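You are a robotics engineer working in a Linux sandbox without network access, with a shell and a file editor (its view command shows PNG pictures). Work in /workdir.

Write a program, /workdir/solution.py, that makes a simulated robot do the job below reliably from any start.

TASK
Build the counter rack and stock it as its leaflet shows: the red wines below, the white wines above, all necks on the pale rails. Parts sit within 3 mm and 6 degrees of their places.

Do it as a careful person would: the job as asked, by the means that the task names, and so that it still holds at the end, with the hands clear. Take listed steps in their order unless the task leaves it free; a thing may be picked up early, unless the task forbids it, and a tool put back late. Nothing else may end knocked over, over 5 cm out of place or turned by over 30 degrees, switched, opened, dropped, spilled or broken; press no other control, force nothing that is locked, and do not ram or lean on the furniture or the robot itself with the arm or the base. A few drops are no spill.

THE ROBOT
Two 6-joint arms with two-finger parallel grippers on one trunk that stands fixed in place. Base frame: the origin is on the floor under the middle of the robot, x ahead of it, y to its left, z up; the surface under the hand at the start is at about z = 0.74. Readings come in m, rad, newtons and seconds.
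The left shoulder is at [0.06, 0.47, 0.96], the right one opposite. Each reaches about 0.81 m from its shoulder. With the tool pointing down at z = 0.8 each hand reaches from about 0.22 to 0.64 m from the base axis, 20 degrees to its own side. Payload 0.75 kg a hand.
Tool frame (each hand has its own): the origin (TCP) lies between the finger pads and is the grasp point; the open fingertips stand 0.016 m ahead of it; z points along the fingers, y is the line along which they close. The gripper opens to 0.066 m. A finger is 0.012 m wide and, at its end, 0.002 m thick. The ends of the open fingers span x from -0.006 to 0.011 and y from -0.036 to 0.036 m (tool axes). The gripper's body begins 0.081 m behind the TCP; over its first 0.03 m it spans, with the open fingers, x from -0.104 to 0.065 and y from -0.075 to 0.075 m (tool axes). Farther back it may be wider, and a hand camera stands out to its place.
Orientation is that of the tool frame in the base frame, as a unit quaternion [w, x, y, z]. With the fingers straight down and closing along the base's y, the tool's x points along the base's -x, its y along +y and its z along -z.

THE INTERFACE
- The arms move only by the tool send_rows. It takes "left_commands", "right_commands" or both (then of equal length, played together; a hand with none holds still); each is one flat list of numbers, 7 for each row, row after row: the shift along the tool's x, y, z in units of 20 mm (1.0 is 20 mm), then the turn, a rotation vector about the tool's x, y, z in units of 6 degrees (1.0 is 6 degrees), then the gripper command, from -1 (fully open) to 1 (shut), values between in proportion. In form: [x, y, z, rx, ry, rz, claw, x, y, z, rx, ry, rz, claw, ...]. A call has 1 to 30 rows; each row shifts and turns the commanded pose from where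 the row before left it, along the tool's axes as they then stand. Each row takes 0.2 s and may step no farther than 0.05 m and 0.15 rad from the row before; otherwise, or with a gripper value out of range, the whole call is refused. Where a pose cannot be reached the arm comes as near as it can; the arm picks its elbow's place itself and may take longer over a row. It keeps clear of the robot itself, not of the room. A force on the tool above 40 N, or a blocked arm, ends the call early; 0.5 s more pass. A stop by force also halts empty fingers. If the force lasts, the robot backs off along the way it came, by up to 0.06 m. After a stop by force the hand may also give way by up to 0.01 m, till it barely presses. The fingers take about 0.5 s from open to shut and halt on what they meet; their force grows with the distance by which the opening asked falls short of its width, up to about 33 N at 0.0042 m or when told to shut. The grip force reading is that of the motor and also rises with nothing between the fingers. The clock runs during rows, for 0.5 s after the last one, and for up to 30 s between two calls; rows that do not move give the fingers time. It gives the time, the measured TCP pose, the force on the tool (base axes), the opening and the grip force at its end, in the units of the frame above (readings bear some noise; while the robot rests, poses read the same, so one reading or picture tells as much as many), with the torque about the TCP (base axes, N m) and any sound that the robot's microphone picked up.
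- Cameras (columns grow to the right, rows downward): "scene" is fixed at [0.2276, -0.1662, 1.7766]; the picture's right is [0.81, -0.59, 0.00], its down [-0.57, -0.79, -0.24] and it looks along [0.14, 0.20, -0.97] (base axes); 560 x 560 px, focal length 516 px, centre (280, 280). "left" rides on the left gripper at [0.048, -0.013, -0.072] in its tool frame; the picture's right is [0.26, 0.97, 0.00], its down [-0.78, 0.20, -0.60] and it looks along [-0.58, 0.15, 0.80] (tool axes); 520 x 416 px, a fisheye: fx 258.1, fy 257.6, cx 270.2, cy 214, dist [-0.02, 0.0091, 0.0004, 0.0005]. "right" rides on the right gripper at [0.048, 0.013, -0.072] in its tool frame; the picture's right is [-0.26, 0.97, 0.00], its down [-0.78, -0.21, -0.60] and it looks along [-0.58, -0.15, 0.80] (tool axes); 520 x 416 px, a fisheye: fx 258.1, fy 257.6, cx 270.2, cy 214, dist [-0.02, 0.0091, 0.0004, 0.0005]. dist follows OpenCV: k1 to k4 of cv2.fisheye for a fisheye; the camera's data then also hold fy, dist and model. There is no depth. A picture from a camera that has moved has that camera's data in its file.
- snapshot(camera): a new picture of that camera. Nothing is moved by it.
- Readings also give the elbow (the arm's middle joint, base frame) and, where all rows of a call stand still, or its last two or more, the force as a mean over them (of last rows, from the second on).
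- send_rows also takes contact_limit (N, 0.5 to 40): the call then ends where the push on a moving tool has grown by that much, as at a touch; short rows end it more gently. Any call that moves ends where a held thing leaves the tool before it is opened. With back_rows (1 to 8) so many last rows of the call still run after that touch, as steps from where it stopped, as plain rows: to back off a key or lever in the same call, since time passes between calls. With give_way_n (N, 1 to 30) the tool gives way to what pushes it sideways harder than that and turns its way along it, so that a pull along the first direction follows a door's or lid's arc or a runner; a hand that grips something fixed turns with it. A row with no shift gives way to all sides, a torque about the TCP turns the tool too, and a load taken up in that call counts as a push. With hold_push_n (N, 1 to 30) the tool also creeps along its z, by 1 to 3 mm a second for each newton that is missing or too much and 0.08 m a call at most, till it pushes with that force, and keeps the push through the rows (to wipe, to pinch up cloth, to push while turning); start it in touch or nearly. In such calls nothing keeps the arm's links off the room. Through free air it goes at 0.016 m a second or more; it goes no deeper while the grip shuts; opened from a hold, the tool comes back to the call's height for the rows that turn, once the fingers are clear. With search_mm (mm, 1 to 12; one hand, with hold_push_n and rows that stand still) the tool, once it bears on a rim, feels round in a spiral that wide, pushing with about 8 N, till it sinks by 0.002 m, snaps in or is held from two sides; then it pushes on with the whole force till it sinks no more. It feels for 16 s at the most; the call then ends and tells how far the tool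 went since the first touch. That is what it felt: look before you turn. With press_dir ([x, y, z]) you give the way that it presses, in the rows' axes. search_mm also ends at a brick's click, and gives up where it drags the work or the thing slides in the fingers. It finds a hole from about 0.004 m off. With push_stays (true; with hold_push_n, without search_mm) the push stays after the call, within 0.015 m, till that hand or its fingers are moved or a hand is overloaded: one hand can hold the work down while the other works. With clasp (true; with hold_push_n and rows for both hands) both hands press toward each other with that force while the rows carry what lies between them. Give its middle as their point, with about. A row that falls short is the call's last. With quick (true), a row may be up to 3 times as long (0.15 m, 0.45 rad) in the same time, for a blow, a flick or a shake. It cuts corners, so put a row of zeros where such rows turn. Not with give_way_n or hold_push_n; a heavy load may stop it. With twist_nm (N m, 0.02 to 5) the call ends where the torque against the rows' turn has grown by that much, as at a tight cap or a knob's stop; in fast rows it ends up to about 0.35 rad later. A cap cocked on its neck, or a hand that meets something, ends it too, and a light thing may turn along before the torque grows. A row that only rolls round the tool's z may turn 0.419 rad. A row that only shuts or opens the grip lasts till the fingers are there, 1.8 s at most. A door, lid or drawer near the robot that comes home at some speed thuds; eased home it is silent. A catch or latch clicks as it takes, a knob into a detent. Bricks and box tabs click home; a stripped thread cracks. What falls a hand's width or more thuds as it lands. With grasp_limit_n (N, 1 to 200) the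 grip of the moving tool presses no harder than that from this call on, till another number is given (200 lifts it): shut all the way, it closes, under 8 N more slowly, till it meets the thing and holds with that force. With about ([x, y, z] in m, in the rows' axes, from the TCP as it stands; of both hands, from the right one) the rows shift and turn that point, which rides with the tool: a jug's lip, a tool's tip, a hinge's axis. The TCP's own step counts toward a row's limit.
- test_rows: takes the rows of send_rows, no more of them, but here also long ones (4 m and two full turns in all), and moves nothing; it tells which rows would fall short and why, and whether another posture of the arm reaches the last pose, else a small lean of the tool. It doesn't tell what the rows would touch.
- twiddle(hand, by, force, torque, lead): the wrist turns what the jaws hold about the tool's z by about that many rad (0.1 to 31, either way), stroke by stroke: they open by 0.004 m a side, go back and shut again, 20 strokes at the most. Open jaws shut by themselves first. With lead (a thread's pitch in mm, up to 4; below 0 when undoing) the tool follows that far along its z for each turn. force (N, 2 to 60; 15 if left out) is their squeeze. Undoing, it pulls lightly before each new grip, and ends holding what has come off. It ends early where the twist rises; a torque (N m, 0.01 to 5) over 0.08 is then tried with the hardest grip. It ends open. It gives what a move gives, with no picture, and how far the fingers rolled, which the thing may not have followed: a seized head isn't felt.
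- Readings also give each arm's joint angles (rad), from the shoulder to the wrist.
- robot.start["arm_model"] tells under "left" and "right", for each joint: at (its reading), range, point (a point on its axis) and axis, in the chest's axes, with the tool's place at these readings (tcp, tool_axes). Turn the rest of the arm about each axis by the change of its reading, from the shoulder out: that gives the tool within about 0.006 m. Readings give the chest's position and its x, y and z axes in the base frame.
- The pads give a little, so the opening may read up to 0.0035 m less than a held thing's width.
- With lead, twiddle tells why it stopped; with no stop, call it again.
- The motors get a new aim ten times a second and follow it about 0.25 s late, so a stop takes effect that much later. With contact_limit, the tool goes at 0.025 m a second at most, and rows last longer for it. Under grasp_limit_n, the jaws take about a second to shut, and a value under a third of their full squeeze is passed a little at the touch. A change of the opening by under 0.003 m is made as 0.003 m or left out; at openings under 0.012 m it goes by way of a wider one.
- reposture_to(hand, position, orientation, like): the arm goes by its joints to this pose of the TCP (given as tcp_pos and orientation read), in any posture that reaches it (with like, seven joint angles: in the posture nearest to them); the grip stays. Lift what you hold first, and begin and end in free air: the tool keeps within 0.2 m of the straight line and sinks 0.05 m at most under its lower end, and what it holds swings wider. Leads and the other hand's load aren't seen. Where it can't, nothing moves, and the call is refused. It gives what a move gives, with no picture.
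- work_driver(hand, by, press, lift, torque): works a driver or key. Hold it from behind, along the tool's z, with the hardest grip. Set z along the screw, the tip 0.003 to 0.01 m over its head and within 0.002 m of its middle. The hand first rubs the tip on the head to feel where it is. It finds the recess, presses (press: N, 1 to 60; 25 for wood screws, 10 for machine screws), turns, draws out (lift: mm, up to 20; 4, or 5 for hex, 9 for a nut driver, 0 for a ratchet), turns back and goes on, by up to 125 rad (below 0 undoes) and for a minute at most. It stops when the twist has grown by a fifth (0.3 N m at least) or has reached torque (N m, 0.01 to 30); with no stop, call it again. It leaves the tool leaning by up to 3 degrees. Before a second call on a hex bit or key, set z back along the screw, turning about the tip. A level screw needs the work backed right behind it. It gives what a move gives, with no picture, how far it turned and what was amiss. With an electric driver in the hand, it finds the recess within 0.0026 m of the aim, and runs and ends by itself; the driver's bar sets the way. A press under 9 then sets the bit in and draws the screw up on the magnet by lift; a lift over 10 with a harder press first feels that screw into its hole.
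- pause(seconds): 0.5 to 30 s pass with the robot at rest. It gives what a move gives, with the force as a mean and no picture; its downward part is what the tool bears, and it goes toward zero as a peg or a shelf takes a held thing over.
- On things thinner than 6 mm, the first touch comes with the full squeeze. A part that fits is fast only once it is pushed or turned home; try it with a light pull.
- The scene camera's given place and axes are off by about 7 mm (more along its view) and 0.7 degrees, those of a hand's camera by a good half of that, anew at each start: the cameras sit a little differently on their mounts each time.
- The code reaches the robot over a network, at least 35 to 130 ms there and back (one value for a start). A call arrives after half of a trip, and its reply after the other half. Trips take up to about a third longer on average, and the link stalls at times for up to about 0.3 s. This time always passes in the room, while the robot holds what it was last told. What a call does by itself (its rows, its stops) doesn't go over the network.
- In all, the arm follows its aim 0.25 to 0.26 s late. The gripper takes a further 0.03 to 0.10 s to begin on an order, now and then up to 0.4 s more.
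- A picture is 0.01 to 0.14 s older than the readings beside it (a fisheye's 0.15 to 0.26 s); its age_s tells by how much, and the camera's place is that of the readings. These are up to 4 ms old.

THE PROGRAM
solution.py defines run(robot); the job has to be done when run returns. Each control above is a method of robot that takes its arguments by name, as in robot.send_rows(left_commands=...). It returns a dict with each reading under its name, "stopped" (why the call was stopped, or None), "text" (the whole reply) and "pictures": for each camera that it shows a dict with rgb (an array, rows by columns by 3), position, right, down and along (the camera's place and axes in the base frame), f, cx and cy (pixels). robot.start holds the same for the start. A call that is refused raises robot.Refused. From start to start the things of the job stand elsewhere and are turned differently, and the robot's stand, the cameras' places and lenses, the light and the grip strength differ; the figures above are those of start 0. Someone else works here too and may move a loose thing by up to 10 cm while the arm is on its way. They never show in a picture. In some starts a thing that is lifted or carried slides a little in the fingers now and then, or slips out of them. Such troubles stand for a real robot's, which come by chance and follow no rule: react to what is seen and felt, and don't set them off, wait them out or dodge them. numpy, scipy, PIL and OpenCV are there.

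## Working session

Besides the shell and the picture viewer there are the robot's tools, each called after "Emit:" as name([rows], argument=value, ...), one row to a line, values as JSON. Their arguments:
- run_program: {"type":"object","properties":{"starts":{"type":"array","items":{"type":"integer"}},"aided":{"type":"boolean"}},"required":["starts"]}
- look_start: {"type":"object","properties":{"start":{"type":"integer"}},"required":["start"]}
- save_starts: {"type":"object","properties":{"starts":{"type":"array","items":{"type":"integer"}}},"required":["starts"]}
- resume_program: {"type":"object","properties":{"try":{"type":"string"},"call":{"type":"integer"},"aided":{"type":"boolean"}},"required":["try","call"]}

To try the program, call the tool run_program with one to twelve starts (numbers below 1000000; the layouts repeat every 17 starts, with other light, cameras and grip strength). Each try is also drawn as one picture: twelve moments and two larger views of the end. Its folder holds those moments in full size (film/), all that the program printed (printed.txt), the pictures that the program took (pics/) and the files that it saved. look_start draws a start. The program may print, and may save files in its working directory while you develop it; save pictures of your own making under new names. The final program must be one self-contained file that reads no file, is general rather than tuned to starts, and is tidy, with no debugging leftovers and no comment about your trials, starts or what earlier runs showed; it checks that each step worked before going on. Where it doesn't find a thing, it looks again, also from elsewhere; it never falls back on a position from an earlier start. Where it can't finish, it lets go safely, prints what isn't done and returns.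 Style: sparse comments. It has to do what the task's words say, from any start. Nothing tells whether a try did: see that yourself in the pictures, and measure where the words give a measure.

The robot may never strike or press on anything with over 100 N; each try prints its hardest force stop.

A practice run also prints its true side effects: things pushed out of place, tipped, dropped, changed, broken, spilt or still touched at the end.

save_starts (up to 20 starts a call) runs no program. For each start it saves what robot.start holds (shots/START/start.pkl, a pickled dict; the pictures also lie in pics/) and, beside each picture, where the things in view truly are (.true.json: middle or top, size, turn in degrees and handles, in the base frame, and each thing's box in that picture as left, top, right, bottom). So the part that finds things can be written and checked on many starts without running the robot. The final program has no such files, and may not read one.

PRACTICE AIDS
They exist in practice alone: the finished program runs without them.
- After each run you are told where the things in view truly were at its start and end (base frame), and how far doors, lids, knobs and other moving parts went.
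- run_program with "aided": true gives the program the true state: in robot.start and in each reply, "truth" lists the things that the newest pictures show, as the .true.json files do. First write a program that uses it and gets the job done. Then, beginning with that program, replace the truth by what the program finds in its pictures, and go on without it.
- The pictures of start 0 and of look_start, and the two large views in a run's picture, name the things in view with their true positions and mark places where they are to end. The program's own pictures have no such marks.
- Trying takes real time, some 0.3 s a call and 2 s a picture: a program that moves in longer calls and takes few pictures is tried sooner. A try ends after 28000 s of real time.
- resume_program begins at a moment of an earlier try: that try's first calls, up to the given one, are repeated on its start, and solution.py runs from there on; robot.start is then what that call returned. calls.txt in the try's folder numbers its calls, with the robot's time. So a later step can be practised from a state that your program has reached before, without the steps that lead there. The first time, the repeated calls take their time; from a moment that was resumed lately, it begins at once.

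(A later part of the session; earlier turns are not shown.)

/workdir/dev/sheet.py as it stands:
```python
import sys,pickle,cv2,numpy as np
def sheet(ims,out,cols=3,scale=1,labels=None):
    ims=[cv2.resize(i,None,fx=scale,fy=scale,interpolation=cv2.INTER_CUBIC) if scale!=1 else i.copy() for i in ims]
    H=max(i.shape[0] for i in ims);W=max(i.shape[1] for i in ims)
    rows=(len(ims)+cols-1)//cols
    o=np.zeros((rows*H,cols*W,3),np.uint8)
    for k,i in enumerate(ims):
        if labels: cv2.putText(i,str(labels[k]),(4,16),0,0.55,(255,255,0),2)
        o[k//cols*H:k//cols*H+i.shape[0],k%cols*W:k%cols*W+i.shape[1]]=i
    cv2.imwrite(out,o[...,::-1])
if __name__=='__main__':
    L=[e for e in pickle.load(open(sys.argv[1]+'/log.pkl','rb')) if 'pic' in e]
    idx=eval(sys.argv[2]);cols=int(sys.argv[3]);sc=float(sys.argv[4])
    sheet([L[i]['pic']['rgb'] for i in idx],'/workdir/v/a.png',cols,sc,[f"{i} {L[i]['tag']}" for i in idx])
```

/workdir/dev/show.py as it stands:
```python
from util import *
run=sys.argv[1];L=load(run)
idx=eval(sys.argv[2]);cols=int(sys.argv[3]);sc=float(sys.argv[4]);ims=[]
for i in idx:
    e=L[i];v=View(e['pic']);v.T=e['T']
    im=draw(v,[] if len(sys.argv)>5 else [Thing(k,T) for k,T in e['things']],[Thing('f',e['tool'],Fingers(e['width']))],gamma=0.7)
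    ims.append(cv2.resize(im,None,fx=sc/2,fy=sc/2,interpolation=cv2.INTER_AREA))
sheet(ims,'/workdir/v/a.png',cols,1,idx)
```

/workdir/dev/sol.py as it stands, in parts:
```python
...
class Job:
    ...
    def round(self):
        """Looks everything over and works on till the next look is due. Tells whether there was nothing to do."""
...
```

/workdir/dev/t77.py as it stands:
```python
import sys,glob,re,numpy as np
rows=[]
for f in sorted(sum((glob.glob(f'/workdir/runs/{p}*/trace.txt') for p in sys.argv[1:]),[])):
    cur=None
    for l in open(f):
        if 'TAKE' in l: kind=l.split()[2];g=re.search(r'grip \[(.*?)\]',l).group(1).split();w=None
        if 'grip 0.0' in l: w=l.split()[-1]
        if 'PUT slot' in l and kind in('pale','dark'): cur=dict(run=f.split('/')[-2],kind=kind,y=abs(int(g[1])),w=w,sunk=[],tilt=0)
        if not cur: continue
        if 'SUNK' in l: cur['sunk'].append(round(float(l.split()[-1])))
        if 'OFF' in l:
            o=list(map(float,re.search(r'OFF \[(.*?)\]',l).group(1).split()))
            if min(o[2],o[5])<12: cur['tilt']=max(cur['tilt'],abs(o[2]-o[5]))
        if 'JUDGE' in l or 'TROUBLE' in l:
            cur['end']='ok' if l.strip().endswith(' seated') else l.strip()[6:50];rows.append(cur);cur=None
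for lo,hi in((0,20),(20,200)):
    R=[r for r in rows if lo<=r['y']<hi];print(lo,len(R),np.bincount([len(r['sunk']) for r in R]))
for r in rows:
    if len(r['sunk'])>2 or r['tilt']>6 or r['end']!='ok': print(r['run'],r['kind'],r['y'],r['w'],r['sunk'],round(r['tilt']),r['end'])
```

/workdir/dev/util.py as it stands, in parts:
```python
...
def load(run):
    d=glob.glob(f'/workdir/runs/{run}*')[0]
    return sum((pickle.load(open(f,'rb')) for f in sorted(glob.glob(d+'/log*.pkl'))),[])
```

Emit:
run_program(starts=[142,159,176,193,244,261,143,160,156,154], aided=true)

```text
start 142: the program ran to its end; ended at 643 s after 451 calls; force stops 0; side effects: none; picture: runs/046_start142/film.png
truly, at the start (base frame, m): brass rack post middle [0.537, 0.329, 0.785], turned -44.0 degrees; brass rack post middle [0.286, -0.002, 0.775], turned -156.0 degrees; brass rack post middle [0.37, -0.14, 0.785], turned 24.0 degrees; brass rack post middle [0.637, -0.166, 0.775], turned 108.0 degrees; pale neck rail middle [0.584, -0.125, 0.764], turned -90.0 degrees; dark body rail middle [0.64, 0.028, 0.76], turned 95.0 degrees; sealed red quarter bottle middle [0.415, 0.245, 0.775], turned 90.0 degrees; sealed red quarter bottle middle [0.415, 0.333, 0.775], turned 90.0 degrees; sealed white quarter bottle middle [0.415, -0.245, 0.775], turned 90.0 degrees; sealed white quarter bottle middle [0.415, -0.333, 0.775], turned 90.0 degrees; bottle rack base middle [0.419, 0.0, 0.77], turned -90.0 degrees; counter rack work board middle [0.459, 0.0, 0.751], turned -90.0 degrees
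truly, at the end (base frame, m): brass rack post middle [0.361, 0.089, 0.812], turned -84.0 degrees; brass rack post middle [0.476, 0.089, 0.812], turned -51.0 degrees; pale neck rail middle [0.361, 0.0, 0.849], turned -90.0 degrees; dark body rail middle [0.476, 0.001, 0.849], turned 90.0 degrees; sealed red quarter bottle middle [0.418, 0.036, 0.796], turned 90.0 degrees; sealed red quarter bottle middle [0.418, -0.036, 0.796], turned 90.0 degrees; sealed white quarter bottle middle [0.416, -0.036, 0.869], turned 90.0 degrees; sealed white quarter bottle middle [0.416, 0.036, 0.869], turned 90.0 degrees; chocolate carton middle [0.384, 0.745, 0.75], turned -90.0 degrees; sealed tea tin middle [0.504, 0.745, 0.751], turned -90.0 degrees
the rack is built and stocked
sim 642 s, real 820 s, looks 189, troubles 0

start 159: the program ran to its end; ended at 1663 s after 1039 calls; force stops 0; side effects: none; picture: runs/046_start159/film.png
truly, at the start (base frame, m): brass rack post middle [0.537, 0.329, 0.785], turned -44.0 degrees; brass rack post middle [0.286, -0.002, 0.775], turned -156.0 degrees; brass rack post middle [0.37, -0.14, 0.785], turned 24.0 degrees; brass rack post middle [0.637, -0.166, 0.775], turned 108.0 degrees; pale neck rail middle [0.584, -0.125, 0.764], turned -90.0 degrees; dark body rail middle [0.64, 0.028, 0.76], turned 95.0 degrees; sealed red quarter bottle middle [0.415, 0.245, 0.775], turned 90.0 degrees; sealed red quarter bottle middle [0.415, 0.333, 0.775], turned 90.0 degrees; sealed white quarter bottle middle [0.415, -0.245, 0.775], turned 90.0 degrees; sealed white quarter bottle middle [0.415, -0.333, 0.775], turned 90.0 degrees; bottle rack base middle [0.419, 0.0, 0.77], turned -90.0 degrees; counter rack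 work board middle [0.459, 0.0, 0.751], turned -90.0 degrees
truly, at the end (base frame, m): brass rack post middle [0.413, 0.101, 0.771], turned -12.0 degrees; brass rack post middle [0.378, 0.093, 0.812], turned 81.0 degrees; brass rack post middle [0.339, -0.044, 0.759], turned 151.0 degrees; brass rack post middle [0.402, -0.084, 0.812], turned -100.0 degrees; pale neck rail middle [0.314, -0.003, 0.761], turned -104.0 degrees; dark body rail middle [0.545, 0.244, 0.764], turned 75.0 degrees; sealed red quarter bottle middle [0.439, 0.047, 0.796], turned 98.0 degrees; sealed red quarter bottle middle [0.451, -0.024, 0.796], turned 98.0 degrees; sealed white quarter bottle middle [0.414, -0.246, 0.776], turned 91.0 degrees; sealed white quarter bottle middle [0.415, -0.334, 0.776], turned 91.0 degrees; chocolate carton middle [0.384, 0.745, 0.75], turned -90.0 degrees; sealed tea tin middle [0.504, 0.745, 0.751], turned -90.0 degrees
the rack is not as it was
the rack is not as it was
the rack is not as it was
the rack is not as it was
the rack is not as it was
the post part is not where it should be
a post part is out of reach
a post part is out of reach
a post part is out of reach
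a post part is out of reach
a post part is out of reach
not done, still to be set: post, post, pale, dark, white, white
sim 1663 s, real 1930 s, looks 427, troubles 11

start 176: the program ran to its end; ended at 676 s after 489 calls; force stops 0; side effects: none; picture: runs/046_start176/film.png
truly, at the start (base frame, m): brass rack post middle [0.537, 0.329, 0.785], turned -44.0 degrees; brass rack post middle [0.286, -0.002, 0.775], turned -156.0 degrees; brass rack post middle [0.37, -0.14, 0.785], turned 24.0 degrees; brass rack post middle [0.637, -0.166, 0.775], turned 108.0 degrees; pale neck rail middle [0.584, -0.125, 0.764], turned -90.0 degrees; dark body rail middle [0.64, 0.028, 0.76], turned 95.0 degrees; sealed red quarter bottle middle [0.415, 0.245, 0.775], turned 90.0 degrees; sealed red quarter bottle middle [0.415, 0.333, 0.775], turned 90.0 degrees; sealed white quarter bottle middle [0.415, -0.245, 0.775], turned 90.0 degrees; sealed white quarter bottle middle [0.415, -0.333, 0.775], turned 90.0 degrees; bottle rack base middle [0.419, 0.0, 0.77], turned -90.0 degrees; counter rack work board middle [0.459, 0.0, 0.751], turned -90.0 degrees
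truly, at the end (base frame, m): brass rack post middle [0.476, 0.089, 0.812], turned -99.0 degrees; brass rack post middle [0.361, 0.089, 0.812], turned -41.0 degrees; brass rack post middle [0.362, -0.089, 0.812], turned -12.0 degrees; brass rack post middle [0.476, -0.089, 0.812], turned 170.0 degrees; pale neck rail middle [0.361, 0.0, 0.849], turned -90.0 degrees; dark body rail middle [0.477, 0.0, 0.849], turned 90.0 degrees; sealed red quarter bottle middle [0.418, 0.036, 0.796], turned 90.0 degrees; sealed red quarter bottle middle [0.418, -0.036, 0.796], turned 90.0 degrees; sealed white quarter bottle middle [0.417, -0.036, 0.869], turned 90.0 degrees; sealed white quarter bottle middle [0.417, 0.036, 0.869], turned 90.0 degrees; chocolate carton middle [0.384, 0.745, 0.75], turned -90.0 degrees; sealed tea tin middle [0.504, 0.745, 0.751], turned -90.0 degrees
the pale part is not where it should be
the rack is built and stocked
sim 676 s, real 837 s, looks 206, troubles 1

start 193: the program ran to its end; ended at 591 s after 415 calls; force stops 0; side effects: none; picture: runs/046_start193/film.png
truly, at the start (base frame, m): brass rack post middle [0.537, 0.329, 0.785], turned -44.0 degrees; brass rack post middle [0.286, -0.002, 0.775], turned -156.0 degrees; brass rack post middle [0.37, -0.14, 0.785], turned 24.0 degrees; brass rack post middle [0.637, -0.166, 0.775], turned 108.0 degrees; pale neck rail middle [0.584, -0.125, 0.764], turned -90.0 degrees; dark body rail middle [0.64, 0.028, 0.76], turned 95.0 degrees; sealed red quarter bottle middle [0.415, 0.245, 0.775], turned 90.0 degrees; sealed red quarter bottle middle [0.415, 0.333, 0.775], turned 90.0 degrees; sealed white quarter bottle middle [0.415, -0.245, 0.775], turned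 90.0 degrees; sealed white quarter bottle middle [0.415, -0.333, 0.775], turned 90.0 degrees; bottle rack base middle [0.419, 0.0, 0.77], turned -90.0 degrees; counter rack work board middle [0.459, 0.0, 0.751], turned -90.0 degrees
truly, at the end (base frame, m): brass rack post middle [0.477, 0.089, 0.812], turned -100.0 degrees; brass rack post middle [0.361, 0.089, 0.812], turned 149.0 degrees; brass rack post middle [0.476, -0.089, 0.812], turned 170.0 degrees; pale neck rail middle [0.361, 0.0, 0.849], turned -90.0 degrees; dark body rail middle [0.476, 0.0, 0.849], turned 90.0 degrees; sealed red quarter bottle middle [0.416, 0.036, 0.796], turned 90.0 degrees; sealed red quarter bottle middle [0.416, -0.036, 0.796], turned 90.0 degrees; sealed white quarter bottle middle [0.418, -0.036, 0.869], turned 90.0 degrees; sealed white quarter bottle middle [0.417, 0.036, 0.869], turned 90.0 degrees; chocolate carton middle [0.384, 0.745, 0.75], turned -90.0 degrees; sealed tea tin middle [0.504, 0.745, 0.751], turned -90.0 degrees
the rack is built and stocked
sim 590 s, real 772 s, looks 170, troubles 0

start 244: the program ran to its end; ended at 652 s after 453 calls; force stops 0; side effects: none; picture: runs/046_start244/film.png
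truly, at the start (base frame, m): brass rack post middle [0.537, 0.329, 0.785], turned -44.0 degrees; brass rack post middle [0.286, -0.002, 0.775], turned -156.0 degrees; brass rack post middle [0.37, -0.14, 0.785], turned 24.0 degrees; brass rack post middle [0.637, -0.166, 0.775], turned 108.0 degrees; pale neck rail middle [0.584, -0.125, 0.764], turned -90.0 degrees; dark body rail middle [0.64, 0.028, 0.76], turned 95.0 degrees; sealed red quarter bottle middle [0.415, 0.245, 0.775], turned 90.0 degrees; sealed red quarter bottle middle [0.415, 0.333, 0.775], turned 90.0 degrees; sealed white quarter bottle middle [0.415, -0.245, 0.775], turned 90.0 degrees; sealed white quarter bottle middle [0.415, -0.333, 0.775], turned 90.0 degrees; bottle rack base middle [0.419, 0.0, 0.77], turned -90.0 degrees; counter rack work board middle [0.459, 0.0, 0.751], turned -90.0 degrees
truly, at the end (base frame, m): brass rack post middle [0.477, 0.088, 0.812], turned -108.0 degrees; brass rack post middle [0.362, 0.089, 0.812], turned -37.0 degrees; pale neck rail middle [0.362, 0.0, 0.849], turned -90.0 degrees; dark body rail middle [0.477, 0.0, 0.849], turned 90.0 degrees; sealed red quarter bottle middle [0.417, 0.036, 0.796], turned 90.0 degrees; sealed red quarter bottle middle [0.418, -0.036, 0.796], turned 90.0 degrees; sealed white quarter bottle middle [0.418, -0.036, 0.869], turned 90.0 degrees; sealed white quarter bottle middle [0.417, 0.036, 0.869], turned 90.0 degrees; chocolate carton middle [0.384, 0.745, 0.75], turned -90.0 degrees; sealed tea tin middle [0.504, 0.745, 0.751], turned -90.0 degrees
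the rack is built and stocked
sim 652 s, real 901 s, looks 188, troubles 0

start 261: the program ran to its end; ended at 624 s after 456 calls; force stops 0; side effects: none; picture: runs/046_start261/film.png
truly, at the start (base frame, m): brass rack post middle [0.537, 0.329, 0.785], turned -44.0 degrees; brass rack post middle [0.286, -0.002, 0.775], turned -156.0 degrees; brass rack post middle [0.37, -0.14, 0.785], turned 24.0 degrees; brass rack post middle [0.637, -0.166, 0.775], turned 108.0 degrees; pale neck rail middle [0.584, -0.125, 0.764], turned -90.0 degrees; dark body rail middle [0.64, 0.029, 0.76], turned 95.0 degrees; sealed red quarter bottle middle [0.415, 0.245, 0.775], turned 90.0 degrees; sealed red quarter bottle middle [0.415, 0.333, 0.775], turned 90.0 degrees; sealed white quarter bottle middle [0.415, -0.245, 0.775], turned 90.0 degrees; sealed white quarter bottle middle [0.415, -0.333, 0.775], turned 90.0 degrees; bottle rack base middle [0.419, 0.0, 0.77], turned -90.0 degrees; counter rack work board middle [0.459, 0.0, 0.751], turned -90.0 degrees
truly, at the end (base frame, m): brass rack post middle [0.477, 0.089, 0.812], turned -100.0 degrees; brass rack post middle [0.361, 0.089, 0.812], turned -37.0 degrees; brass rack post middle [0.361, -0.089, 0.812], turned -7.0 degrees; brass rack post middle [0.477, -0.089, 0.812], turned 171.0 degrees; pale neck rail middle [0.361, 0.0, 0.849], turned -90.0 degrees; dark body rail middle [0.477, 0.0, 0.849], turned 90.0 degrees; sealed red quarter bottle middle [0.418, 0.036, 0.796], turned 90.0 degrees; sealed red quarter bottle middle [0.417, -0.036, 0.796], turned 90.0 degrees; sealed white quarter bottle middle [0.417, -0.036, 0.869], turned 90.0 degrees; sealed white quarter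 bottle middle [0.417, 0.036, 0.869], turned 90.0 degrees; chocolate carton middle [0.384, 0.745, 0.75], turned -90.0 degrees; sealed tea tin middle [0.504, 0.745, 0.751], turned -90.0 degrees
the rack is built and stocked
sim 624 s, real 808 s, looks 193, troubles 0

start 143: the program ran to its end; ended at 670 s after 487 calls; force stops 0; side effects: none; picture: runs/046_start143/film.png
truly, at the start (base frame, m): brass rack post middle [0.27, -0.07, 0.785], turned -159.0 degrees; brass rack post middle [0.5, -0.279, 0.785], turned -174.0 degrees; brass rack post middle [0.266, -0.169, 0.785], turned 2.0 degrees; brass rack post middle [0.49, -0.026, 0.785], turned 12.0 degrees; pale neck rail middle [0.582, -0.354, 0.763], turned -65.0 degrees; dark body rail middle [0.581, -0.042, 0.762], turned 100.0 degrees; sealed red quarter bottle middle [0.365, 0.095, 0.775], turned 90.0 degrees; sealed red quarter bottle middle [0.365, 0.183, 0.775], turned 90.0 degrees; sealed white quarter bottle middle [0.365, -0.395, 0.775], turned 90.0 degrees; sealed white quarter bottle middle [0.365, -0.483, 0.775], turned 90.0 degrees; bottle rack base middle [0.369, -0.15, 0.77], turned -90.0 degrees; counter rack work board middle [0.409, -0.15, 0.751], turned -90.0 degrees; counter rack leaflet middle [0.776, -0.031, 0.873], turned -83.0 degrees
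truly, at the end (base frame, m): brass rack post middle [0.312, -0.239, 0.812], turned 88.0 degrees; brass rack post middle [0.312, -0.061, 0.812], turned -143.0 degrees; brass rack post middle [0.427, -0.239, 0.812], turned -52.0 degrees; pale neck rail middle [0.312, -0.15, 0.849], turned 90.0 degrees; dark body rail middle [0.427, -0.15, 0.849], turned 90.0 degrees; sealed red quarter bottle middle [0.368, -0.186, 0.796], turned 90.0 degrees; sealed red quarter bottle middle [0.367, -0.114, 0.796], turned 90.0 degrees; sealed white quarter bottle middle [0.368, -0.186, 0.869], turned 90.0 degrees; sealed white quarter bottle middle [0.368, -0.114, 0.869], turned 90.0 degrees; chocolate carton middle [0.334, 0.595, 0.75], turned -90.0 degrees; sealed tea tin middle [0.454, 0.595, 0.751], turned -90.0 degrees
the rack is built and stocked
sim 670 s, real 936 s, looks 204, troubles 0

start 160: the program ran to its end; ended at 644 s after 465 calls; force stops 0; side effects: none; picture: runs/046_start160/film.png
truly, at the start (base frame, m): brass rack post middle [0.27, -0.07, 0.785], turned -159.0 degrees; brass rack post middle [0.5, -0.279, 0.785], turned -174.0 degrees; brass rack post middle [0.266, -0.169, 0.785], turned 2.0 degrees; brass rack post middle [0.49, -0.026, 0.785], turned 12.0 degrees; pale neck rail middle [0.582, -0.354, 0.763], turned -65.0 degrees; dark body rail middle [0.581, -0.042, 0.762], turned 100.0 degrees; sealed red quarter bottle middle [0.365, 0.095, 0.775], turned 90.0 degrees; sealed red quarter bottle middle [0.365, 0.183, 0.775], turned 90.0 degrees; sealed white quarter bottle middle [0.365, -0.395, 0.775], turned 90.0 degrees; sealed white quarter bottle middle [0.365, -0.483, 0.775], turned 90.0 degrees; bottle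 rack base middle [0.369, -0.15, 0.77], turned -90.0 degrees; counter rack work board middle [0.409, -0.15, 0.751], turned -90.0 degrees; counter rack leaflet middle [0.776, -0.031, 0.873], turned -83.0 degrees
truly, at the end (base frame, m): brass rack post middle [0.312, -0.239, 0.812], turned 96.0 degrees; brass rack post middle [0.427, -0.239, 0.812], turned -118.0 degrees; brass rack post middle [0.312, -0.061, 0.812], turned -52.0 degrees; brass rack post middle [0.427, -0.061, 0.812], turned 76.0 degrees; pale neck rail middle [0.312, -0.15, 0.849], turned 90.0 degrees; dark body rail middle [0.427, -0.15, 0.849], turned 90.0 degrees; sealed red quarter bottle middle [0.368, -0.186, 0.796], turned 90.0 degrees; sealed red quarter bottle middle [0.367, -0.114, 0.796], turned 90.0 degrees; sealed white quarter bottle middle [0.368, -0.186, 0.869], turned 90.0 degrees; sealed white quarter bottle middle [0.367, -0.114, 0.869], turned 90.0 degrees; chocolate carton middle [0.334, 0.595, 0.75], turned -90.0 degrees; sealed tea tin middle [0.454, 0.595, 0.751], turned -90.0 degrees
the rack is built and stocked
sim 644 s, real 898 s, looks 192, troubles 0

start 156: the program ran to its end; ended at 1705 s after 1225 calls; force stops 1, the hardest at 54 N; side effects: none; picture: runs/046_start156/film.png
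truly, at the start (base frame, m): brass rack post middle [0.598, 0.184, 0.785], turned 130.0 degrees; brass rack post middle [0.586, -0.413, 0.785], turned -38.0 degrees; brass rack post middle [0.361, -0.187, 0.785], turned -8.0 degrees; brass rack post middle [0.351, -0.044, 0.785], turned -156.0 degrees; pale neck rail middle [0.634, -0.225, 0.764], turned -90.0 degrees; dark body rail middle [0.634, 0.025, 0.764], turned -90.0 degrees; sealed red quarter bottle middle [0.465, 0.145, 0.775], turned 90.0 degrees; sealed red quarter bottle middle [0.465, 0.233, 0.775], turned 90.0 degrees; sealed white quarter bottle middle [0.465, -0.345, 0.775], turned 90.0 degrees; sealed white quarter bottle middle [0.465, -0.433, 0.775], turned 90.0 degrees; bottle rack base middle [0.469, -0.1, 0.77], turned -90.0 degrees; counter rack work board middle [0.509, -0.1, 0.751], turned -90.0 degrees
truly, at the end (base frame, m): brass rack post middle [0.413, -0.013, 0.812], turned 100.0 degrees; brass rack post middle [0.527, -0.191, 0.812], turned 10.0 degrees; brass rack post middle [0.412, -0.191, 0.812], turned -11.0 degrees; brass rack post middle [0.528, -0.013, 0.812], turned -76.0 degrees; pale neck rail middle [0.438, -0.184, 0.807], turned -79.0 degrees; dark body rail middle [0.528, -0.102, 0.849], turned -90.0 degrees; sealed red quarter bottle middle [0.469, -0.066, 0.796], turned 90.0 degrees; sealed red quarter bottle middle [0.467, -0.138, 0.796], turned 90.0 degrees; sealed white quarter bottle middle [0.465, -0.345, 0.775], turned 90.0 degrees; sealed white quarter bottle middle [0.465, -0.433, 0.775], turned 90.0 degrees; chocolate carton middle [0.434, 0.645, 0.75], turned -90.0 degrees; sealed tea tin middle [0.554, 0.645, 0.751], turned -90.0 degrees
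the pale part does not go in
the pale part does not go in
the pale part is not where it should be
the pale part does not go in
no place to lay the pale part down
no place to lay the pale part down
the right arm was stopped: the force on the tool passed its limit at 54 N (the readings are from after the stop)
a pale part is not to be found
a pale part is not to be found
a pale part is not to be found
a pale part is not to be found
a pale part is not to be found
not done, still to be set: pale, white, white
sim 1704 s, real 1984 s, looks 541, troubles 12

start 154: the program ran to its end; ended at 768 s after 571 calls; force stops 0; side effects: none; picture: runs/046_start154/film.png
truly, at the start (base frame, m): brass rack post middle [0.494, 0.045, 0.785], turned -85.0 degrees; brass rack post middle [0.525, -0.128, 0.785], turned 118.0 degrees; brass rack post middle [0.391, 0.293, 0.775], turned -27.0 degrees; brass rack post middle [0.386, -0.287, 0.785], turned 99.0 degrees; pale neck rail middle [0.658, -0.201, 0.751], turned -96.0 degrees; dark body rail middle [0.56, 0.118, 0.764], turned -95.0 degrees; sealed red quarter bottle middle [0.415, 0.145, 0.775], turned 90.0 degrees; sealed red quarter bottle middle [0.415, 0.233, 0.775], turned 90.0 degrees; sealed white quarter bottle middle [0.415, -0.345, 0.775], turned 90.0 degrees; sealed white quarter bottle middle [0.415, -0.433, 0.775], turned 90.0 degrees; bottle rack base middle [0.419, -0.1, 0.77], turned -90.0 degrees; counter rack work board middle [0.459, -0.1, 0.751], turned -90.0 degrees
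truly, at the end (base frame, m): brass rack post middle [0.477, -0.011, 0.812], turned -75.0 degrees; brass rack post middle [0.362, -0.011, 0.812], turned 38.0 degrees; brass rack post middle [0.477, -0.189, 0.812], turned -133.0 degrees; pale neck rail middle [0.362, -0.1, 0.849], turned -90.0 degrees; dark body rail middle [0.477, -0.099, 0.849], turned -90.0 degrees; sealed red quarter bottle middle [0.418, -0.136, 0.796], turned 90.0 degrees; sealed red quarter bottle middle [0.418, -0.064, 0.796], turned 90.0 degrees; sealed white quarter bottle middle [0.418, -0.135, 0.869], turned 90.0 degrees; sealed white quarter bottle middle [0.416, -0.063, 0.869], turned 90.0 degrees; chocolate carton middle [0.384, 0.645, 0.75], turned -90.0 degrees; sealed tea tin middle [0.504, 0.645, 0.751], turned -90.0 degrees
the rack is built and stocked
sim 768 s, real 1058 s, looks 239, troubles 0
```

```bash
cd /workdir; python dev/t77.py 046; echo; grep -n "JUDGE\|TAKE\|TROUBLE\|SURVEY\|PUT\|SUNK\|RELOC" runs/046_start159/trace.txt | sed -e 's/ grip \[.*tool z/ z/; s/ x \[.*//' | cut -c1-130 | head -60
```

```text
0 14 [2 9 0 0 0 0 0 0 0 3]
20 12 [2 7 2 0 0 1]
046_start156 pale 6 21.8 [14, 14, 15, 14, 12, 12, 12, 11, 12] 15 TROUBLE the pale part does not go in
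046_start156 pale 5 21.4 [11, 12, 11, 11, 15, 12, 16, 12, 17] 25 TROUBLE the pale part does not go in
046_start156 pale 1 21.4 [16] 6 TROUBLE the pale part is not where it should
046_start156 pale 1 21.4 [13, 13, 13, 13, 13, 14, 13, 18, 11] 10  TROUBLE the pale part does not go in
046_start156 dark 98 21.8 [11, 13, 16, 13, 1] 8 ok
046_start159 dark 7 21.0 [] 0 TROUBLE the rack is not as it was
046_start159 dark 1 21.3 [] 0 TROUBLE the rack is not as it was
046_start159 dark 72 21.3 [] 0 TROUBLE the rack is not as it was
046_start159 dark 78 21.0 [] 0 TROUBLE the rack is not as it was

23:  51.9 SURVEY 10 re[387 258 776] wh[387 -233 776] wh[388 -321 776] re[388 345 776] pa[555 -113 765] da[611 41 760] po[509 341 7
24:  51.9 TAKE red left cost 3.7 [0.388 0.345 0.776] -> [0.388 -0.024 0.796] z [0.11 -0.40 -0.91]
37:  95.6 PUT slot cost 1.1 [0.388 -0.024 0.796] tool z [0.11 -0.40 -0.91]
67: 111.7   SUNK 1.1
71: 116.1 JUDGE red [0.8 0.7 0.9] 0.4 deg seated
72: 116.1 TAKE red left cost 1.9 [0.386 0.257 0.776] -> [0.388 0.049 0.796] z [0.10 -0.21 -0.97]
84: 128.9 PUT slot cost 1.1 [0.388 0.048 0.796] tool z [0.11 -0.19 -0.98]
114: 142.1   SUNK 2.0
118: 146.1 JUDGE red [0.7 -0.0 0.1] 0.4 deg seated
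119: 146.1 TAKE post right cost 0.7 [0.607 -0.154 0.776] -> [0.447 -0.078 0.813] z [0.37 0.17 -0.91]
137: 173.8 PUT slot cost 0.2 [0.447 -0.078 0.813] tool z [0.02 0.41 -0.91]
163: 185.9   SUNK 13.8
194: 196.9   SUNK 14.0
229: 209.4   SUNK 1.0
233: 213.3 JUDGE post [-0.4 0.4 0.6] 0.3 deg seated
234: 213.3 TAKE post left cost 0.5 [0.257 0.010 0.776] -> [0.447 0.101 0.813] z [-0.10 -0.01 -0.99]
248: 240.6 PUT slot cost 0.1 [0.447 0.102 0.813] tool z [0.03 -0.11 -0.99]
312: 271.1   SUNK 0.3
316: 275.5 JUDGE post [0.2 -0.1 0.4] 0.2 deg seated
317: 275.5 TAKE post right cost 0.2 [0.341 -0.128 0.786] -> [0.332 -0.077 0.813] z [0.00 0.10 -0.99]
332: 298.9 PUT slot cost 0.1 [0.333 -0.077 0.813] tool z [0.09 0.08 -0.99]
377: 319.2   SUNK 0.5
431: 341.1   SUNK 0.5
435: 345.3 JUDGE post [-0.2 0.1 0.0] 0.2 deg seated
436: 345.3 TAKE post left cost 0.1 [0.509 0.340 0.786] -> [0.334 0.101 0.813] z [0.10 -0.03 -0.99]
449: 365.5 PUT slot cost 0.1 [0.334 0.101 0.813] tool z [0.07 -0.09 -0.99]
517: 395.5   SUNK -0.3
521: 400.5 JUDGE post [0.3 0.1 -0.6] 0.4 deg seated
541: 444.9 SURVEY 10 re[389 48 796] wh[387 -233 775] wh[386 -321 776] re[388 -24 796] pa[555 -113 764] da[611 40 760] po[333 101 8
542: 444.9 JUDGE red [-0.6 -0.1 -0.2] 0.1 deg seated
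543: 444.9 JUDGE red [-0.4 0.0 0.4] 0.1 deg seated
544: 444.9 JUDGE post [0.1 -0.1 0.0] 0.1 deg seated
545: 444.9 JUDGE post [-0.3 -0.0 0.1] 0.0 deg seated
546: 444.9 JUDGE post [-0.2 0.4 0.1] 0.2 deg seated
547: 444.9 JUDGE post [0.0 -0.3 0.1] 0.2 deg seated
548: 444.9 TAKE pale right cost 1.6 [0.555 -0.113 0.764] -> [0.333 0.012 0.849] z [0.12 0.31 -0.94]
562: 464.8 PUT slot cost 0.1 [0.332 0.012 0.849] tool z [0.05 0.31 -0.95]
654: 504.3   SUNK 0.7
658: 508.2 JUDGE pale [0.7 0.2 -0.4] 1.1 deg seated
659: 508.2 TAKE dark left cost 12.9 [0.611 0.041 0.760] -> [0.449 0.013 0.849] z [0.18 -0.56 -0.80]
673: 532.6 TROUBLE the rack is not as it was
677: 537.1 PUT aside cost 0.2 [0.503 0.276 0.764] tool z [-0.14 -0.59 -0.79]
707: 551.0   SUNK 0.8
732: 600.9 SURVEY 10 re[423 60 796] wh[387 -234 776] wh[387 -322 776] re[419 -13 796] pa[363 17 849] da[503 276 764] po[354 104 81
733: 600.9 JUDGE red [-0.3 0.3 -10.2] 0.6 deg NOT SEATED
734: 600.9 JUDGE red [-0.1 0.2 2.5] 0.4 deg seated
735: 600.9 JUDGE pale [0.8 0.0 -0.3] 1.5 deg seated
736: 600.9 JUDGE post [3.3 -1.5 0.1] 0.1 deg seated
737: 600.9 JUDGE post [2.7 -3.8 0.0] 0.1 deg NOT SEATED
738: 600.9 JUDGE post [-1.3 -3.1 -0.0] 0.3 deg seated
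739: 600.9 TAKE dark left cost 1.3 [0.503 0.276 0.764] -> [0.476 0.031 0.849] z [-0.10 -0.44 -0.89]
751: 644.3 PUT slot cost 0.3 [0.476 0.031 0.849] tool z [0.06 -0.45 -0.89]
773: 656.4 TROUBLE the rack is not as it was
777: 659.5 PUT aside cost 0.3 [0.532 0.281 0.764] tool z [-0.04 -0.45 -0.89]
799: 670.9   SUNK 0.2
824: 719.6 SURVEY 10 re[423 61 796] wh[386 -234 776] wh[388 -322 776] re[419 -12 796] pa[362 17 849] da[532 282 764] po[352 109 81
825: 719.6 JUDGE red [-0.2 0.1 -10.1] 0.6 deg NOT SEATED
826: 719.6 JUDGE red [-0.1 -0.1 2.7] 0.1 deg seated
827: 719.6 JUDGE pale [-0.0 1.1 -0.1] 0.2 deg seated
828: 719.6 JUDGE post [1.7 4.5 -0.1] 0.1 deg NOT SEATED
```

```bash
cd /workdir; grep -n "TAKE pale\|TROUBLE\|PUT aside" runs/046_start156/trace.txt | cut -c1-190 | head -20; sed -n '/TAKE pale/,/TROUBLE/p' runs/046_start156/trace.txt | sed '/TROUBLE/q' | grep -B4 "SUNK" | grep "OFF\|SUNK\|look" | sed -e 's/ c[0-9]* r [0-9.]*s d\[.*\] board//; s/slid.*err/err/' | cut -c1-110 | head -30
```

```text
649: 518.2 TAKE pale right cost 1.7 [0.628 -0.235 0.764] -> [0.406 -0.112 0.849] grip [0 -6 9] tool z [0.12 0.31 -0.94] x [-0.04 0.95 0.31] 
951: 647.5 TROUBLE the pale part does not go in
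955: 651.4 PUT aside cost 1.4 [0.610 -0.318 0.764] tool z [-0.06 0.62 -0.78]
1017: 718.7 TAKE pale right cost 0.7 [0.612 -0.316 0.764] -> [0.407 -0.112 0.849] grip [0 -5 10] tool z [-0.01 0.16 -0.99] x [-0.07 0.99 0.16] 
1369: 865.8 TROUBLE the pale part does not go in
1373: 871.4 PUT aside cost 1.1 [0.614 -0.280 0.764] tool z [0.10 0.48 -0.87]
1431: 946.7 TAKE pale right cost 1.5 [0.615 -0.280 0.764] -> [0.406 -0.112 0.849] grip [0 1 12] tool z [0.03 0.31 -0.95] x [-0.09 -0.95 -0.31] 
1491: 998.2 TROUBLE the pale part is not where it should be
1495:1003.6 PUT aside cost 0.5 [0.618 -0.370 0.764] tool z [0.02 0.38 -0.93]
1549:1088.8 TAKE pale right cost 1.6 [0.616 -0.369 0.764] -> [0.406 -0.112 0.849] grip [0 1 12] tool z [0.02 0.31 -0.95] x [-0.06 -0.95 -0.31] 
1891:1240.3 TROUBLE the pale part does not go in
1895:1244.2 TROUBLE no place to lay the pale part down
1898:1249.2 TROUBLE no place to lay the pale part down
1901:1256.5 TROUBLE the right arm was stopped: the force on the tool passed its limit at 54 N (the readings are from after the stop)
2178:1456.5 TROUBLE a pale part is not to be found
2210:1504.3 TROUBLE a pale part is not to be found
2238:1572.9 TROUBLE a pale part is not to be found
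2266:1640.3 TROUBLE a pale part is not to be found
2295:1704.5 TROUBLE a pale part is not to be found
 554.6 look 166 0.79 base 0.81/104 held 0.48/244 err[-1.2 71.1 -2.9] tilt 4
 554.6   OFF [-0.2 -0.8 13.9 -1.0 -1.1 4.3] miss 2.7 turn 3.1 aside [0.0 0.0]
 554.6   SUNK 13.9
 561.9 look 171 0.79 base 0.79/112 held 0.47/243 err[-1.3 71.5 -1.1] tilt 2
 561.9   OFF [1.5 1.0 13.9 0.4 0.9 10.0] miss 3.3 turn 1.3 aside [0.0 0.0]
 561.9   SUNK 13.9
 572.5 look 178 0.79 base 0.78/112 held 0.46/238 err[-0.3 71.1 -4.0] tilt 5
 572.5   OFF [-0.7 -1.0 15.4 -0.6 -1.6 0.8] miss 3.0 turn 4.7 aside [-0.5 0.0]
 572.5   SUNK 15.4
 580.7 look 183 0.74 base 0.77/111 held 0.48/233 err[-0.2 71.8 -2.0] tilt 2
 580.7   OFF [0.1 0.1 14.4 0.4 -0.1 7.7] miss 0.8 turn 2.2 aside [0.0 0.0]
 580.7   SUNK 14.4
 591.9 look 190 0.75 base 0.74/110 held 0.48/230 err[0.4 70.9 -3.2] tilt 2
 591.9   OFF [0.3 0.3 12.2 2.4 0.3 7.4] miss 4.3 turn 1.7 aside [0.0 0.5]
 591.9   SUNK 12.2
 602.7 look 197 0.76 base 0.63/175 held 0.48/226 err[0.2 71.3 -4.0] tilt 2
 602.7   OFF [0.4 -0.4 11.9 0.7 -0.5 6.2] miss 2.4 turn 1.8 aside [-0.5 0.0]
 602.7   SUNK 11.9
 613.4 look 204 0.76 base 0.65/169 held 0.46/226 err[-0.5 71.2 -5.6] tilt 3
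 613.4   OFF [-0.0 0.3 11.5 0.3 0.0 1.4] miss 1.7 turn 3.3 aside [-0.5 0.5]
 613.4   SUNK 11.5
 631.0 look 215 0.78 base 0.65/164 held 0.44/232 err[0.1 71.0 -4.9] tilt 3
 631.0   OFF [1.9 -2.0 11.4 0.8 -2.2 2.8] miss 2.8 turn 2.8 aside [0.5 -1.5]
 631.0   SUNK 11.4
 647.5 look 223 0.80 base 0.68/181 held 0.40/237 err[-0.7 71.5 -4.1] tilt 3
 647.5   OFF [0.1 -2.3 11.5 -0.6 -2.5 4.3] miss 2.1 turn 2.4 aside [0.0 -1.5]
 647.5   SUNK 11.5
```

```bash
cd /workdir; f=runs/046_start156/trace.txt; for r in 649,668 952,960 990,1035 1405,1450; do sed -n ${r}p $f | grep -v "follow\|JUDGE\|STEP\|OFF\|settled\|LINE" | sed -e 's/ c[0-9]* \([lr]\) \([0-9.]*s\) d\[.*\] board/ \1 \2/; s/ re\[.*pa\[/ pa[/' | grep -v "base [0-9./]*$" | cut -c1-150; echo; done; grep SURVEY $f | sed -e 's/.*\(pa\[[^]]*\]\).*/\1/' | cut -c1-40 | head -5; echo; sed -n 655,676p runs/046_start159/trace.txt | cut -c1-220
```

```text
 518.2 TAKE pale right cost 1.7 [0.628 -0.235 0.764] -> [0.406 -0.112 0.849] grip [0 -6 9] tool z [0.12 0.31 -0.94] x [-0.04 0.95 0.31] 
 525.3 look 156 r 0.6s 0.77 base 0.61/195 focus 0.46/226 moved[-6.2 -4.2 0.0] err[2.2 76.4 -0.0] tilt 0
 527.1 look 157 r 0.9s 0.76 base 0.58/237 focus 0.45/224 moved[-2.9 -10.7 -0.0] err[0.4 71.9 -0.0] tilt 0
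 532.8 look 158 r 0.6s 0.81 base 0.42/168 focus 0.45/184 moved[-0.0 0.0 -0.0] err[0.6 71.6 -0.0] tilt 0
 538.4 grip 0.0 -> 21.8
 541.0 look 159 r 0.6s 0.78 base 0.52/220 held 0.41/183 slid[-0.4 -0.5 -0.2][1.0 0.7 0.0] err[-0.2 71.6 -0.1] tilt 5
 541.0 PUT slot cost 0.2 [0.406 -0.111 0.849] tool z [0.08 0.29 -0.95]
 545.2 look 160 r 0.4s 0.80 base 0.79/109 held 0.45/184 slid[0.3 0.1 -0.0][-0.3 -0.8 -0.3] err[-1.4 71.9 -1.3] tilt 3

 647.5 FREE HANDS
 649.8 grip 0.0 -> 21.4
 651.4 PUT aside cost 1.4 [0.610 -0.318 0.764] tool z [-0.06 0.62 -0.78]
 657.0 look 224 r 0.6s 0.83 base 0.60/263 held 0.38/239 slid[-0.3 -0.1 0.4][0.2 -0.0 0.0] err[-6.0 71.1 -0.6] tilt 1

 718.7 SURVEY 10 pa[612 -316 764] da[628 15 764] po[407 -23 812] po[522 -201 813] po[407 -201 813] po[522 -24 812]
 718.7 TAKE pale right cost 0.7 [0.612 -0.316 0.764] -> [0.407 -0.112 0.849] grip [0 -5 10] tool z [-0.01 0.16 -0.99] x [-0.07 0.99 0.16] 
 725.3 look 240 r 0.2s 0.80 base 0.57/140 focus 0.47/218 moved[-0.8 -0.5 -0.0] err[-5.5 71.5 -0.0] tilt 0
 729.8 look 241 r 0.2s 0.72 base 0.53/9 focus 0.47/186 moved[-0.1 -0.2 0.0] err[-5.3 71.0 -0.0] tilt 0
 732.6 grip 0.0 -> 21.4
 735.3 look 242 r 0.5s 0.82 base 0.54/106 held 0.41/242 slid[-0.6 -0.8 1.5][2.5 -0.4 1.1] err[-5.4 71.2 -0.9] tilt 0
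 735.3 PUT slot cost 0.1 [0.406 -0.112 0.849] tool z [-0.04 -0.16 -0.99]
 744.4 look 243 r 0.2s 0.69 base 0.70/130 held 0.53/243 slid[-0.2 -0.1 0.2][0.3 0.5 0.0] err[0.6 -71.1 -0.6] tilt 2

 946.7 SURVEY 10 pa[615 -280 764] da[628 15 764] po[406 -23 813] po[521 -201 813] po[406 -200 813] po[521 -23 813]
 946.7 TAKE pale right cost 1.5 [0.615 -0.280 0.764] -> [0.406 -0.112 0.849] grip [0 1 12] tool z [0.03 0.31 -0.95] x [-0.09 -0.95 -0.31] 
 954.0 look 336 r 1.2s 0.82 base 0.55/161 focus 0.45/168 moved[0.2 0.0 -0.0] err[7.9 70.9 -0.0] tilt 0
 958.7 look 337 r 0.4s 0.83 base 0.50/46 focus 0.46/165 moved[0.3 0.2 0.0] err[8.3 70.9 -0.0] tilt 0
 963.9 grip 0.0 -> 21.4
 966.7 look 338 r 0.3s 0.82 base 0.51/143 held 0.47/186 slid[-0.4 -0.3 -0.8][-0.1 -0.3 0.6] err[7.4 71.1 -0.3] tilt 1
 966.7 PUT slot cost 0.6 [0.406 -0.111 0.849] tool z [-0.00 -0.30 -0.95]
 979.5 look 339 r 0.3s 0.81 base 0.66/139 held 0.46/194 slid[0.5 -0.1 0.2][0.2 0.8 0.1] err[-0.9 -72.7 -2.0] tilt 1

pa[628 -235 765]
pa[628 -235 764]
pa[612 -316 764]
pa[615 -280 764]
pa[616 -369 764]

 506.0 grip 36.0 -> 36.0
 508.2    follow 7 miss [0.9 -0.5 2.1] [-0 -6 3 -4 -3 7] F [0 0 -7] w 36.0
 508.2 look 159 c375 r 0.4s d[0.1 0.3 -0.0][0.1 0.1 -0.0] board 0.68 base 0.57/257 focus 0.81/226 moved[0.8 -0.0 -0.4] err[0.2 0.1 -0.4] tilt 0
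 508.2 JUDGE pale [0.7 0.2 -0.4] 1.1 deg seated
 508.2 TAKE dark left cost 12.9 [0.611 0.041 0.760] -> [0.449 0.013 0.849] grip [0 98 7] tool z [0.18 -0.56 -0.80] x [-0.05 -0.82 0.57] 
 515.0    follow 26 miss [0.0 -1.1 2.1] [-5 -0 -7 3 4 -9] F [6 -6 3] w 36.0
 521.3    follow 25 miss [-1.6 -0.9 -2.2] [-2 -2 13 -6 -11 1] F [-19 9 2] w 44.9
 521.3 look 160 c378 l 0.2s d[0.3 1.6 -0.8][0.5 -0.2 0.1] board 0.61 base 0.56/211 focus 0.76/220 moved[0.6 0.8 -0.8] err[-0.6 1.3 -1.2] tilt 18
 523.2    follow 4 miss [-0.5 1.1 -0.5] [2 -1 5 -3 1 -1] F [-17 7 3] w 44.9
 523.2   settled [-0.9 1.0 1.4]
 524.6    follow 3 miss [0.4 -0.3 -0.2] [-1 -1 3 0 -6 -1] F [-20 9 4] w 44.9
 524.6 look 161 c381 l 0.2s d[0.3 -0.1 -0.2][-0.3 0.2 0.3] board 0.70 base 0.76/34 focus 0.68/160 moved[-0.1 -0.1 -0.3] err[-0.6 1.3 -1.5] tilt 18
 525.9    follow 1 miss [-0.1 -0.2 -0.1] [0 0 0 -2 0 1] F [-13 5 5] w 44.9
 525.9   settled [-0.2 -0.1 -0.0]
 527.3 grip 35.0 -> 34.9
 528.6 grip 0.0 -> 21.5
 532.6    follow 16 miss [1.1 0.3 1.1] [-0 -2 -0 4 -4 2] F [11 -5 -8] w 21.5
 532.6 look 162 c386 l 0.6s d[0.7 -0.9 1.1][-0.2 -0.1 -0.4] board 0.61 base 0.13/169 held 0.54/116 slid[-2.4 0.1 8.5][11.4 -1.4 8.5] err[28.0 12.2 -0.1] tilt 12
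 532.6 TROUBLE the rack is not as it was
 532.6 FREE HANDS
 534.5 grip 0.0 -> 21.5
 537.1    follow 9 miss [-0.7 0.3 -1.3] [-0 4 -7 5 9 -1] F [1 -1 -8] w 21.5
```

```bash
cd /workdir/dev; cat > t78.py <<'E'
from util import *
L=load('046_start159')
def tr(e):
    t=e['truth'];t=t['things'] if isinstance(t,dict) else t
    return ' '.join('%s%s/%d/%d'%(x['name'].split()[-1][:2] if 'rail' not in x['name'] else x['name'][:2],np.round(np.array(x['centre'])*1e3).astype(int).tolist(),x['yaw'],x['tilt']) for x in t if any(k in x['name'] for k in('post','base','red','pale'))).replace(', ',',')
last=''
for i in list(range(159,164))+list(range(170,200)):
    s=tr(L[i])
    if s!=last and (i<164 or s.count('po')==4): print(i,s)
    if s.count('po')==4: last=s
E
python t78.py | cut -c1-260 | head -14; grep TEXT ../runs/046_start159/trace.txt | head; python show.py 046_start159 "[160,161,162]" 3 0.9; sed -n 752,773p ../runs/046_start159/trace.txt | grep "look\|TROU" | cut -c1-170
```

```text
159 po[362,89,812]/-84/0 po[477,89,812]/-54/0 po[362,-89,812]/-3/0 po[477,-89,812]/170/0 pa[362,0,849]/-90/0 bo[418,36,796]/90/90 bo[417,-36,796]/90/90 ba[419,0,770]/-90/0
162 po[412,102,771]/-28/90 po[444,124,770]/33/96 po[341,-59,759]/126/90 po[407,-133,759]/-25/90 pa[313,-3,761]/-104/90 bo[450,49,796]/98/90 bo[447,-24,796]/98/90 ba[447,12,770]/-82/0
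181 po[412,102,771]/-28/90 po[444,124,770]/33/96 po[341,-59,759]/126/90 po[407,-133,759]/-25/90 pa[313,-3,761]/-104/90 bo[450,49,796]/98/90 bo[446,-24,796]/98/90 ba[447,12,770]/-82/0
 648.6 look 182 c438 l 0.2s d[-0.6 0.0 0.5][-0.0 -0.1 -0.1] board 0.72 base 0.64/126 held 0.72/152 slid[-0.6 -0.0 1.4][-0.1 -0.2 0.0] err[-0.7 0.9 0.2] tilt 1
 650.7 look 183 c440 l 0.2s d[-0.1 -0.0 -0.7][-0.0 0.2 0.0] board 0.74 base 0.64/126 held 0.71/152 slid[0.0 0.0 -0.0][-0.0 0.0 0.0] err[-0.4 0.8 -0.6] tilt 1
 652.0 look 184 c442 l 0.2s d[0.2 0.2 -0.5][0.1 0.0 0.0] board 0.74 base 0.63/124 held 0.71/152 slid[-0.0 -0.0 0.0][0.1 0.1 0.0] err[-0.2 0.9 -0.3] tilt 1
 653.3 look 185 c444 l 0.2s d[0.1 -0.3 1.2][-0.0 -0.1 -0.0] board 0.76 base 0.63/140 held 0.70/152 slid[0.0 -0.0 -0.0][0.0 -0.0 0.0] err[-0.9 0.2 -0.6] tilt 1
 654.6 look 186 c446 l 0.3s d[-0.2 0.3 -1.0][0.1 -0.0 -0.0] board 0.74 base 0.61/130 held 0.69/152 slid[0.0 0.0 -0.0][-0.1 0.0 -0.1] err[-0.3 0.4 -0.5] tilt 1
 656.4 look 187 c448 l 0.2s d[0.6 -0.6 1.3][-0.2 -0.0 0.0] board 0.73 base 0.62/132 held 0.70/152 slid[-0.0 0.0 0.0][0.0 -0.0 0.0] err[-0.2 0.5 -0.6] tilt 1
 656.4 TROUBLE the rack is not as it was
```

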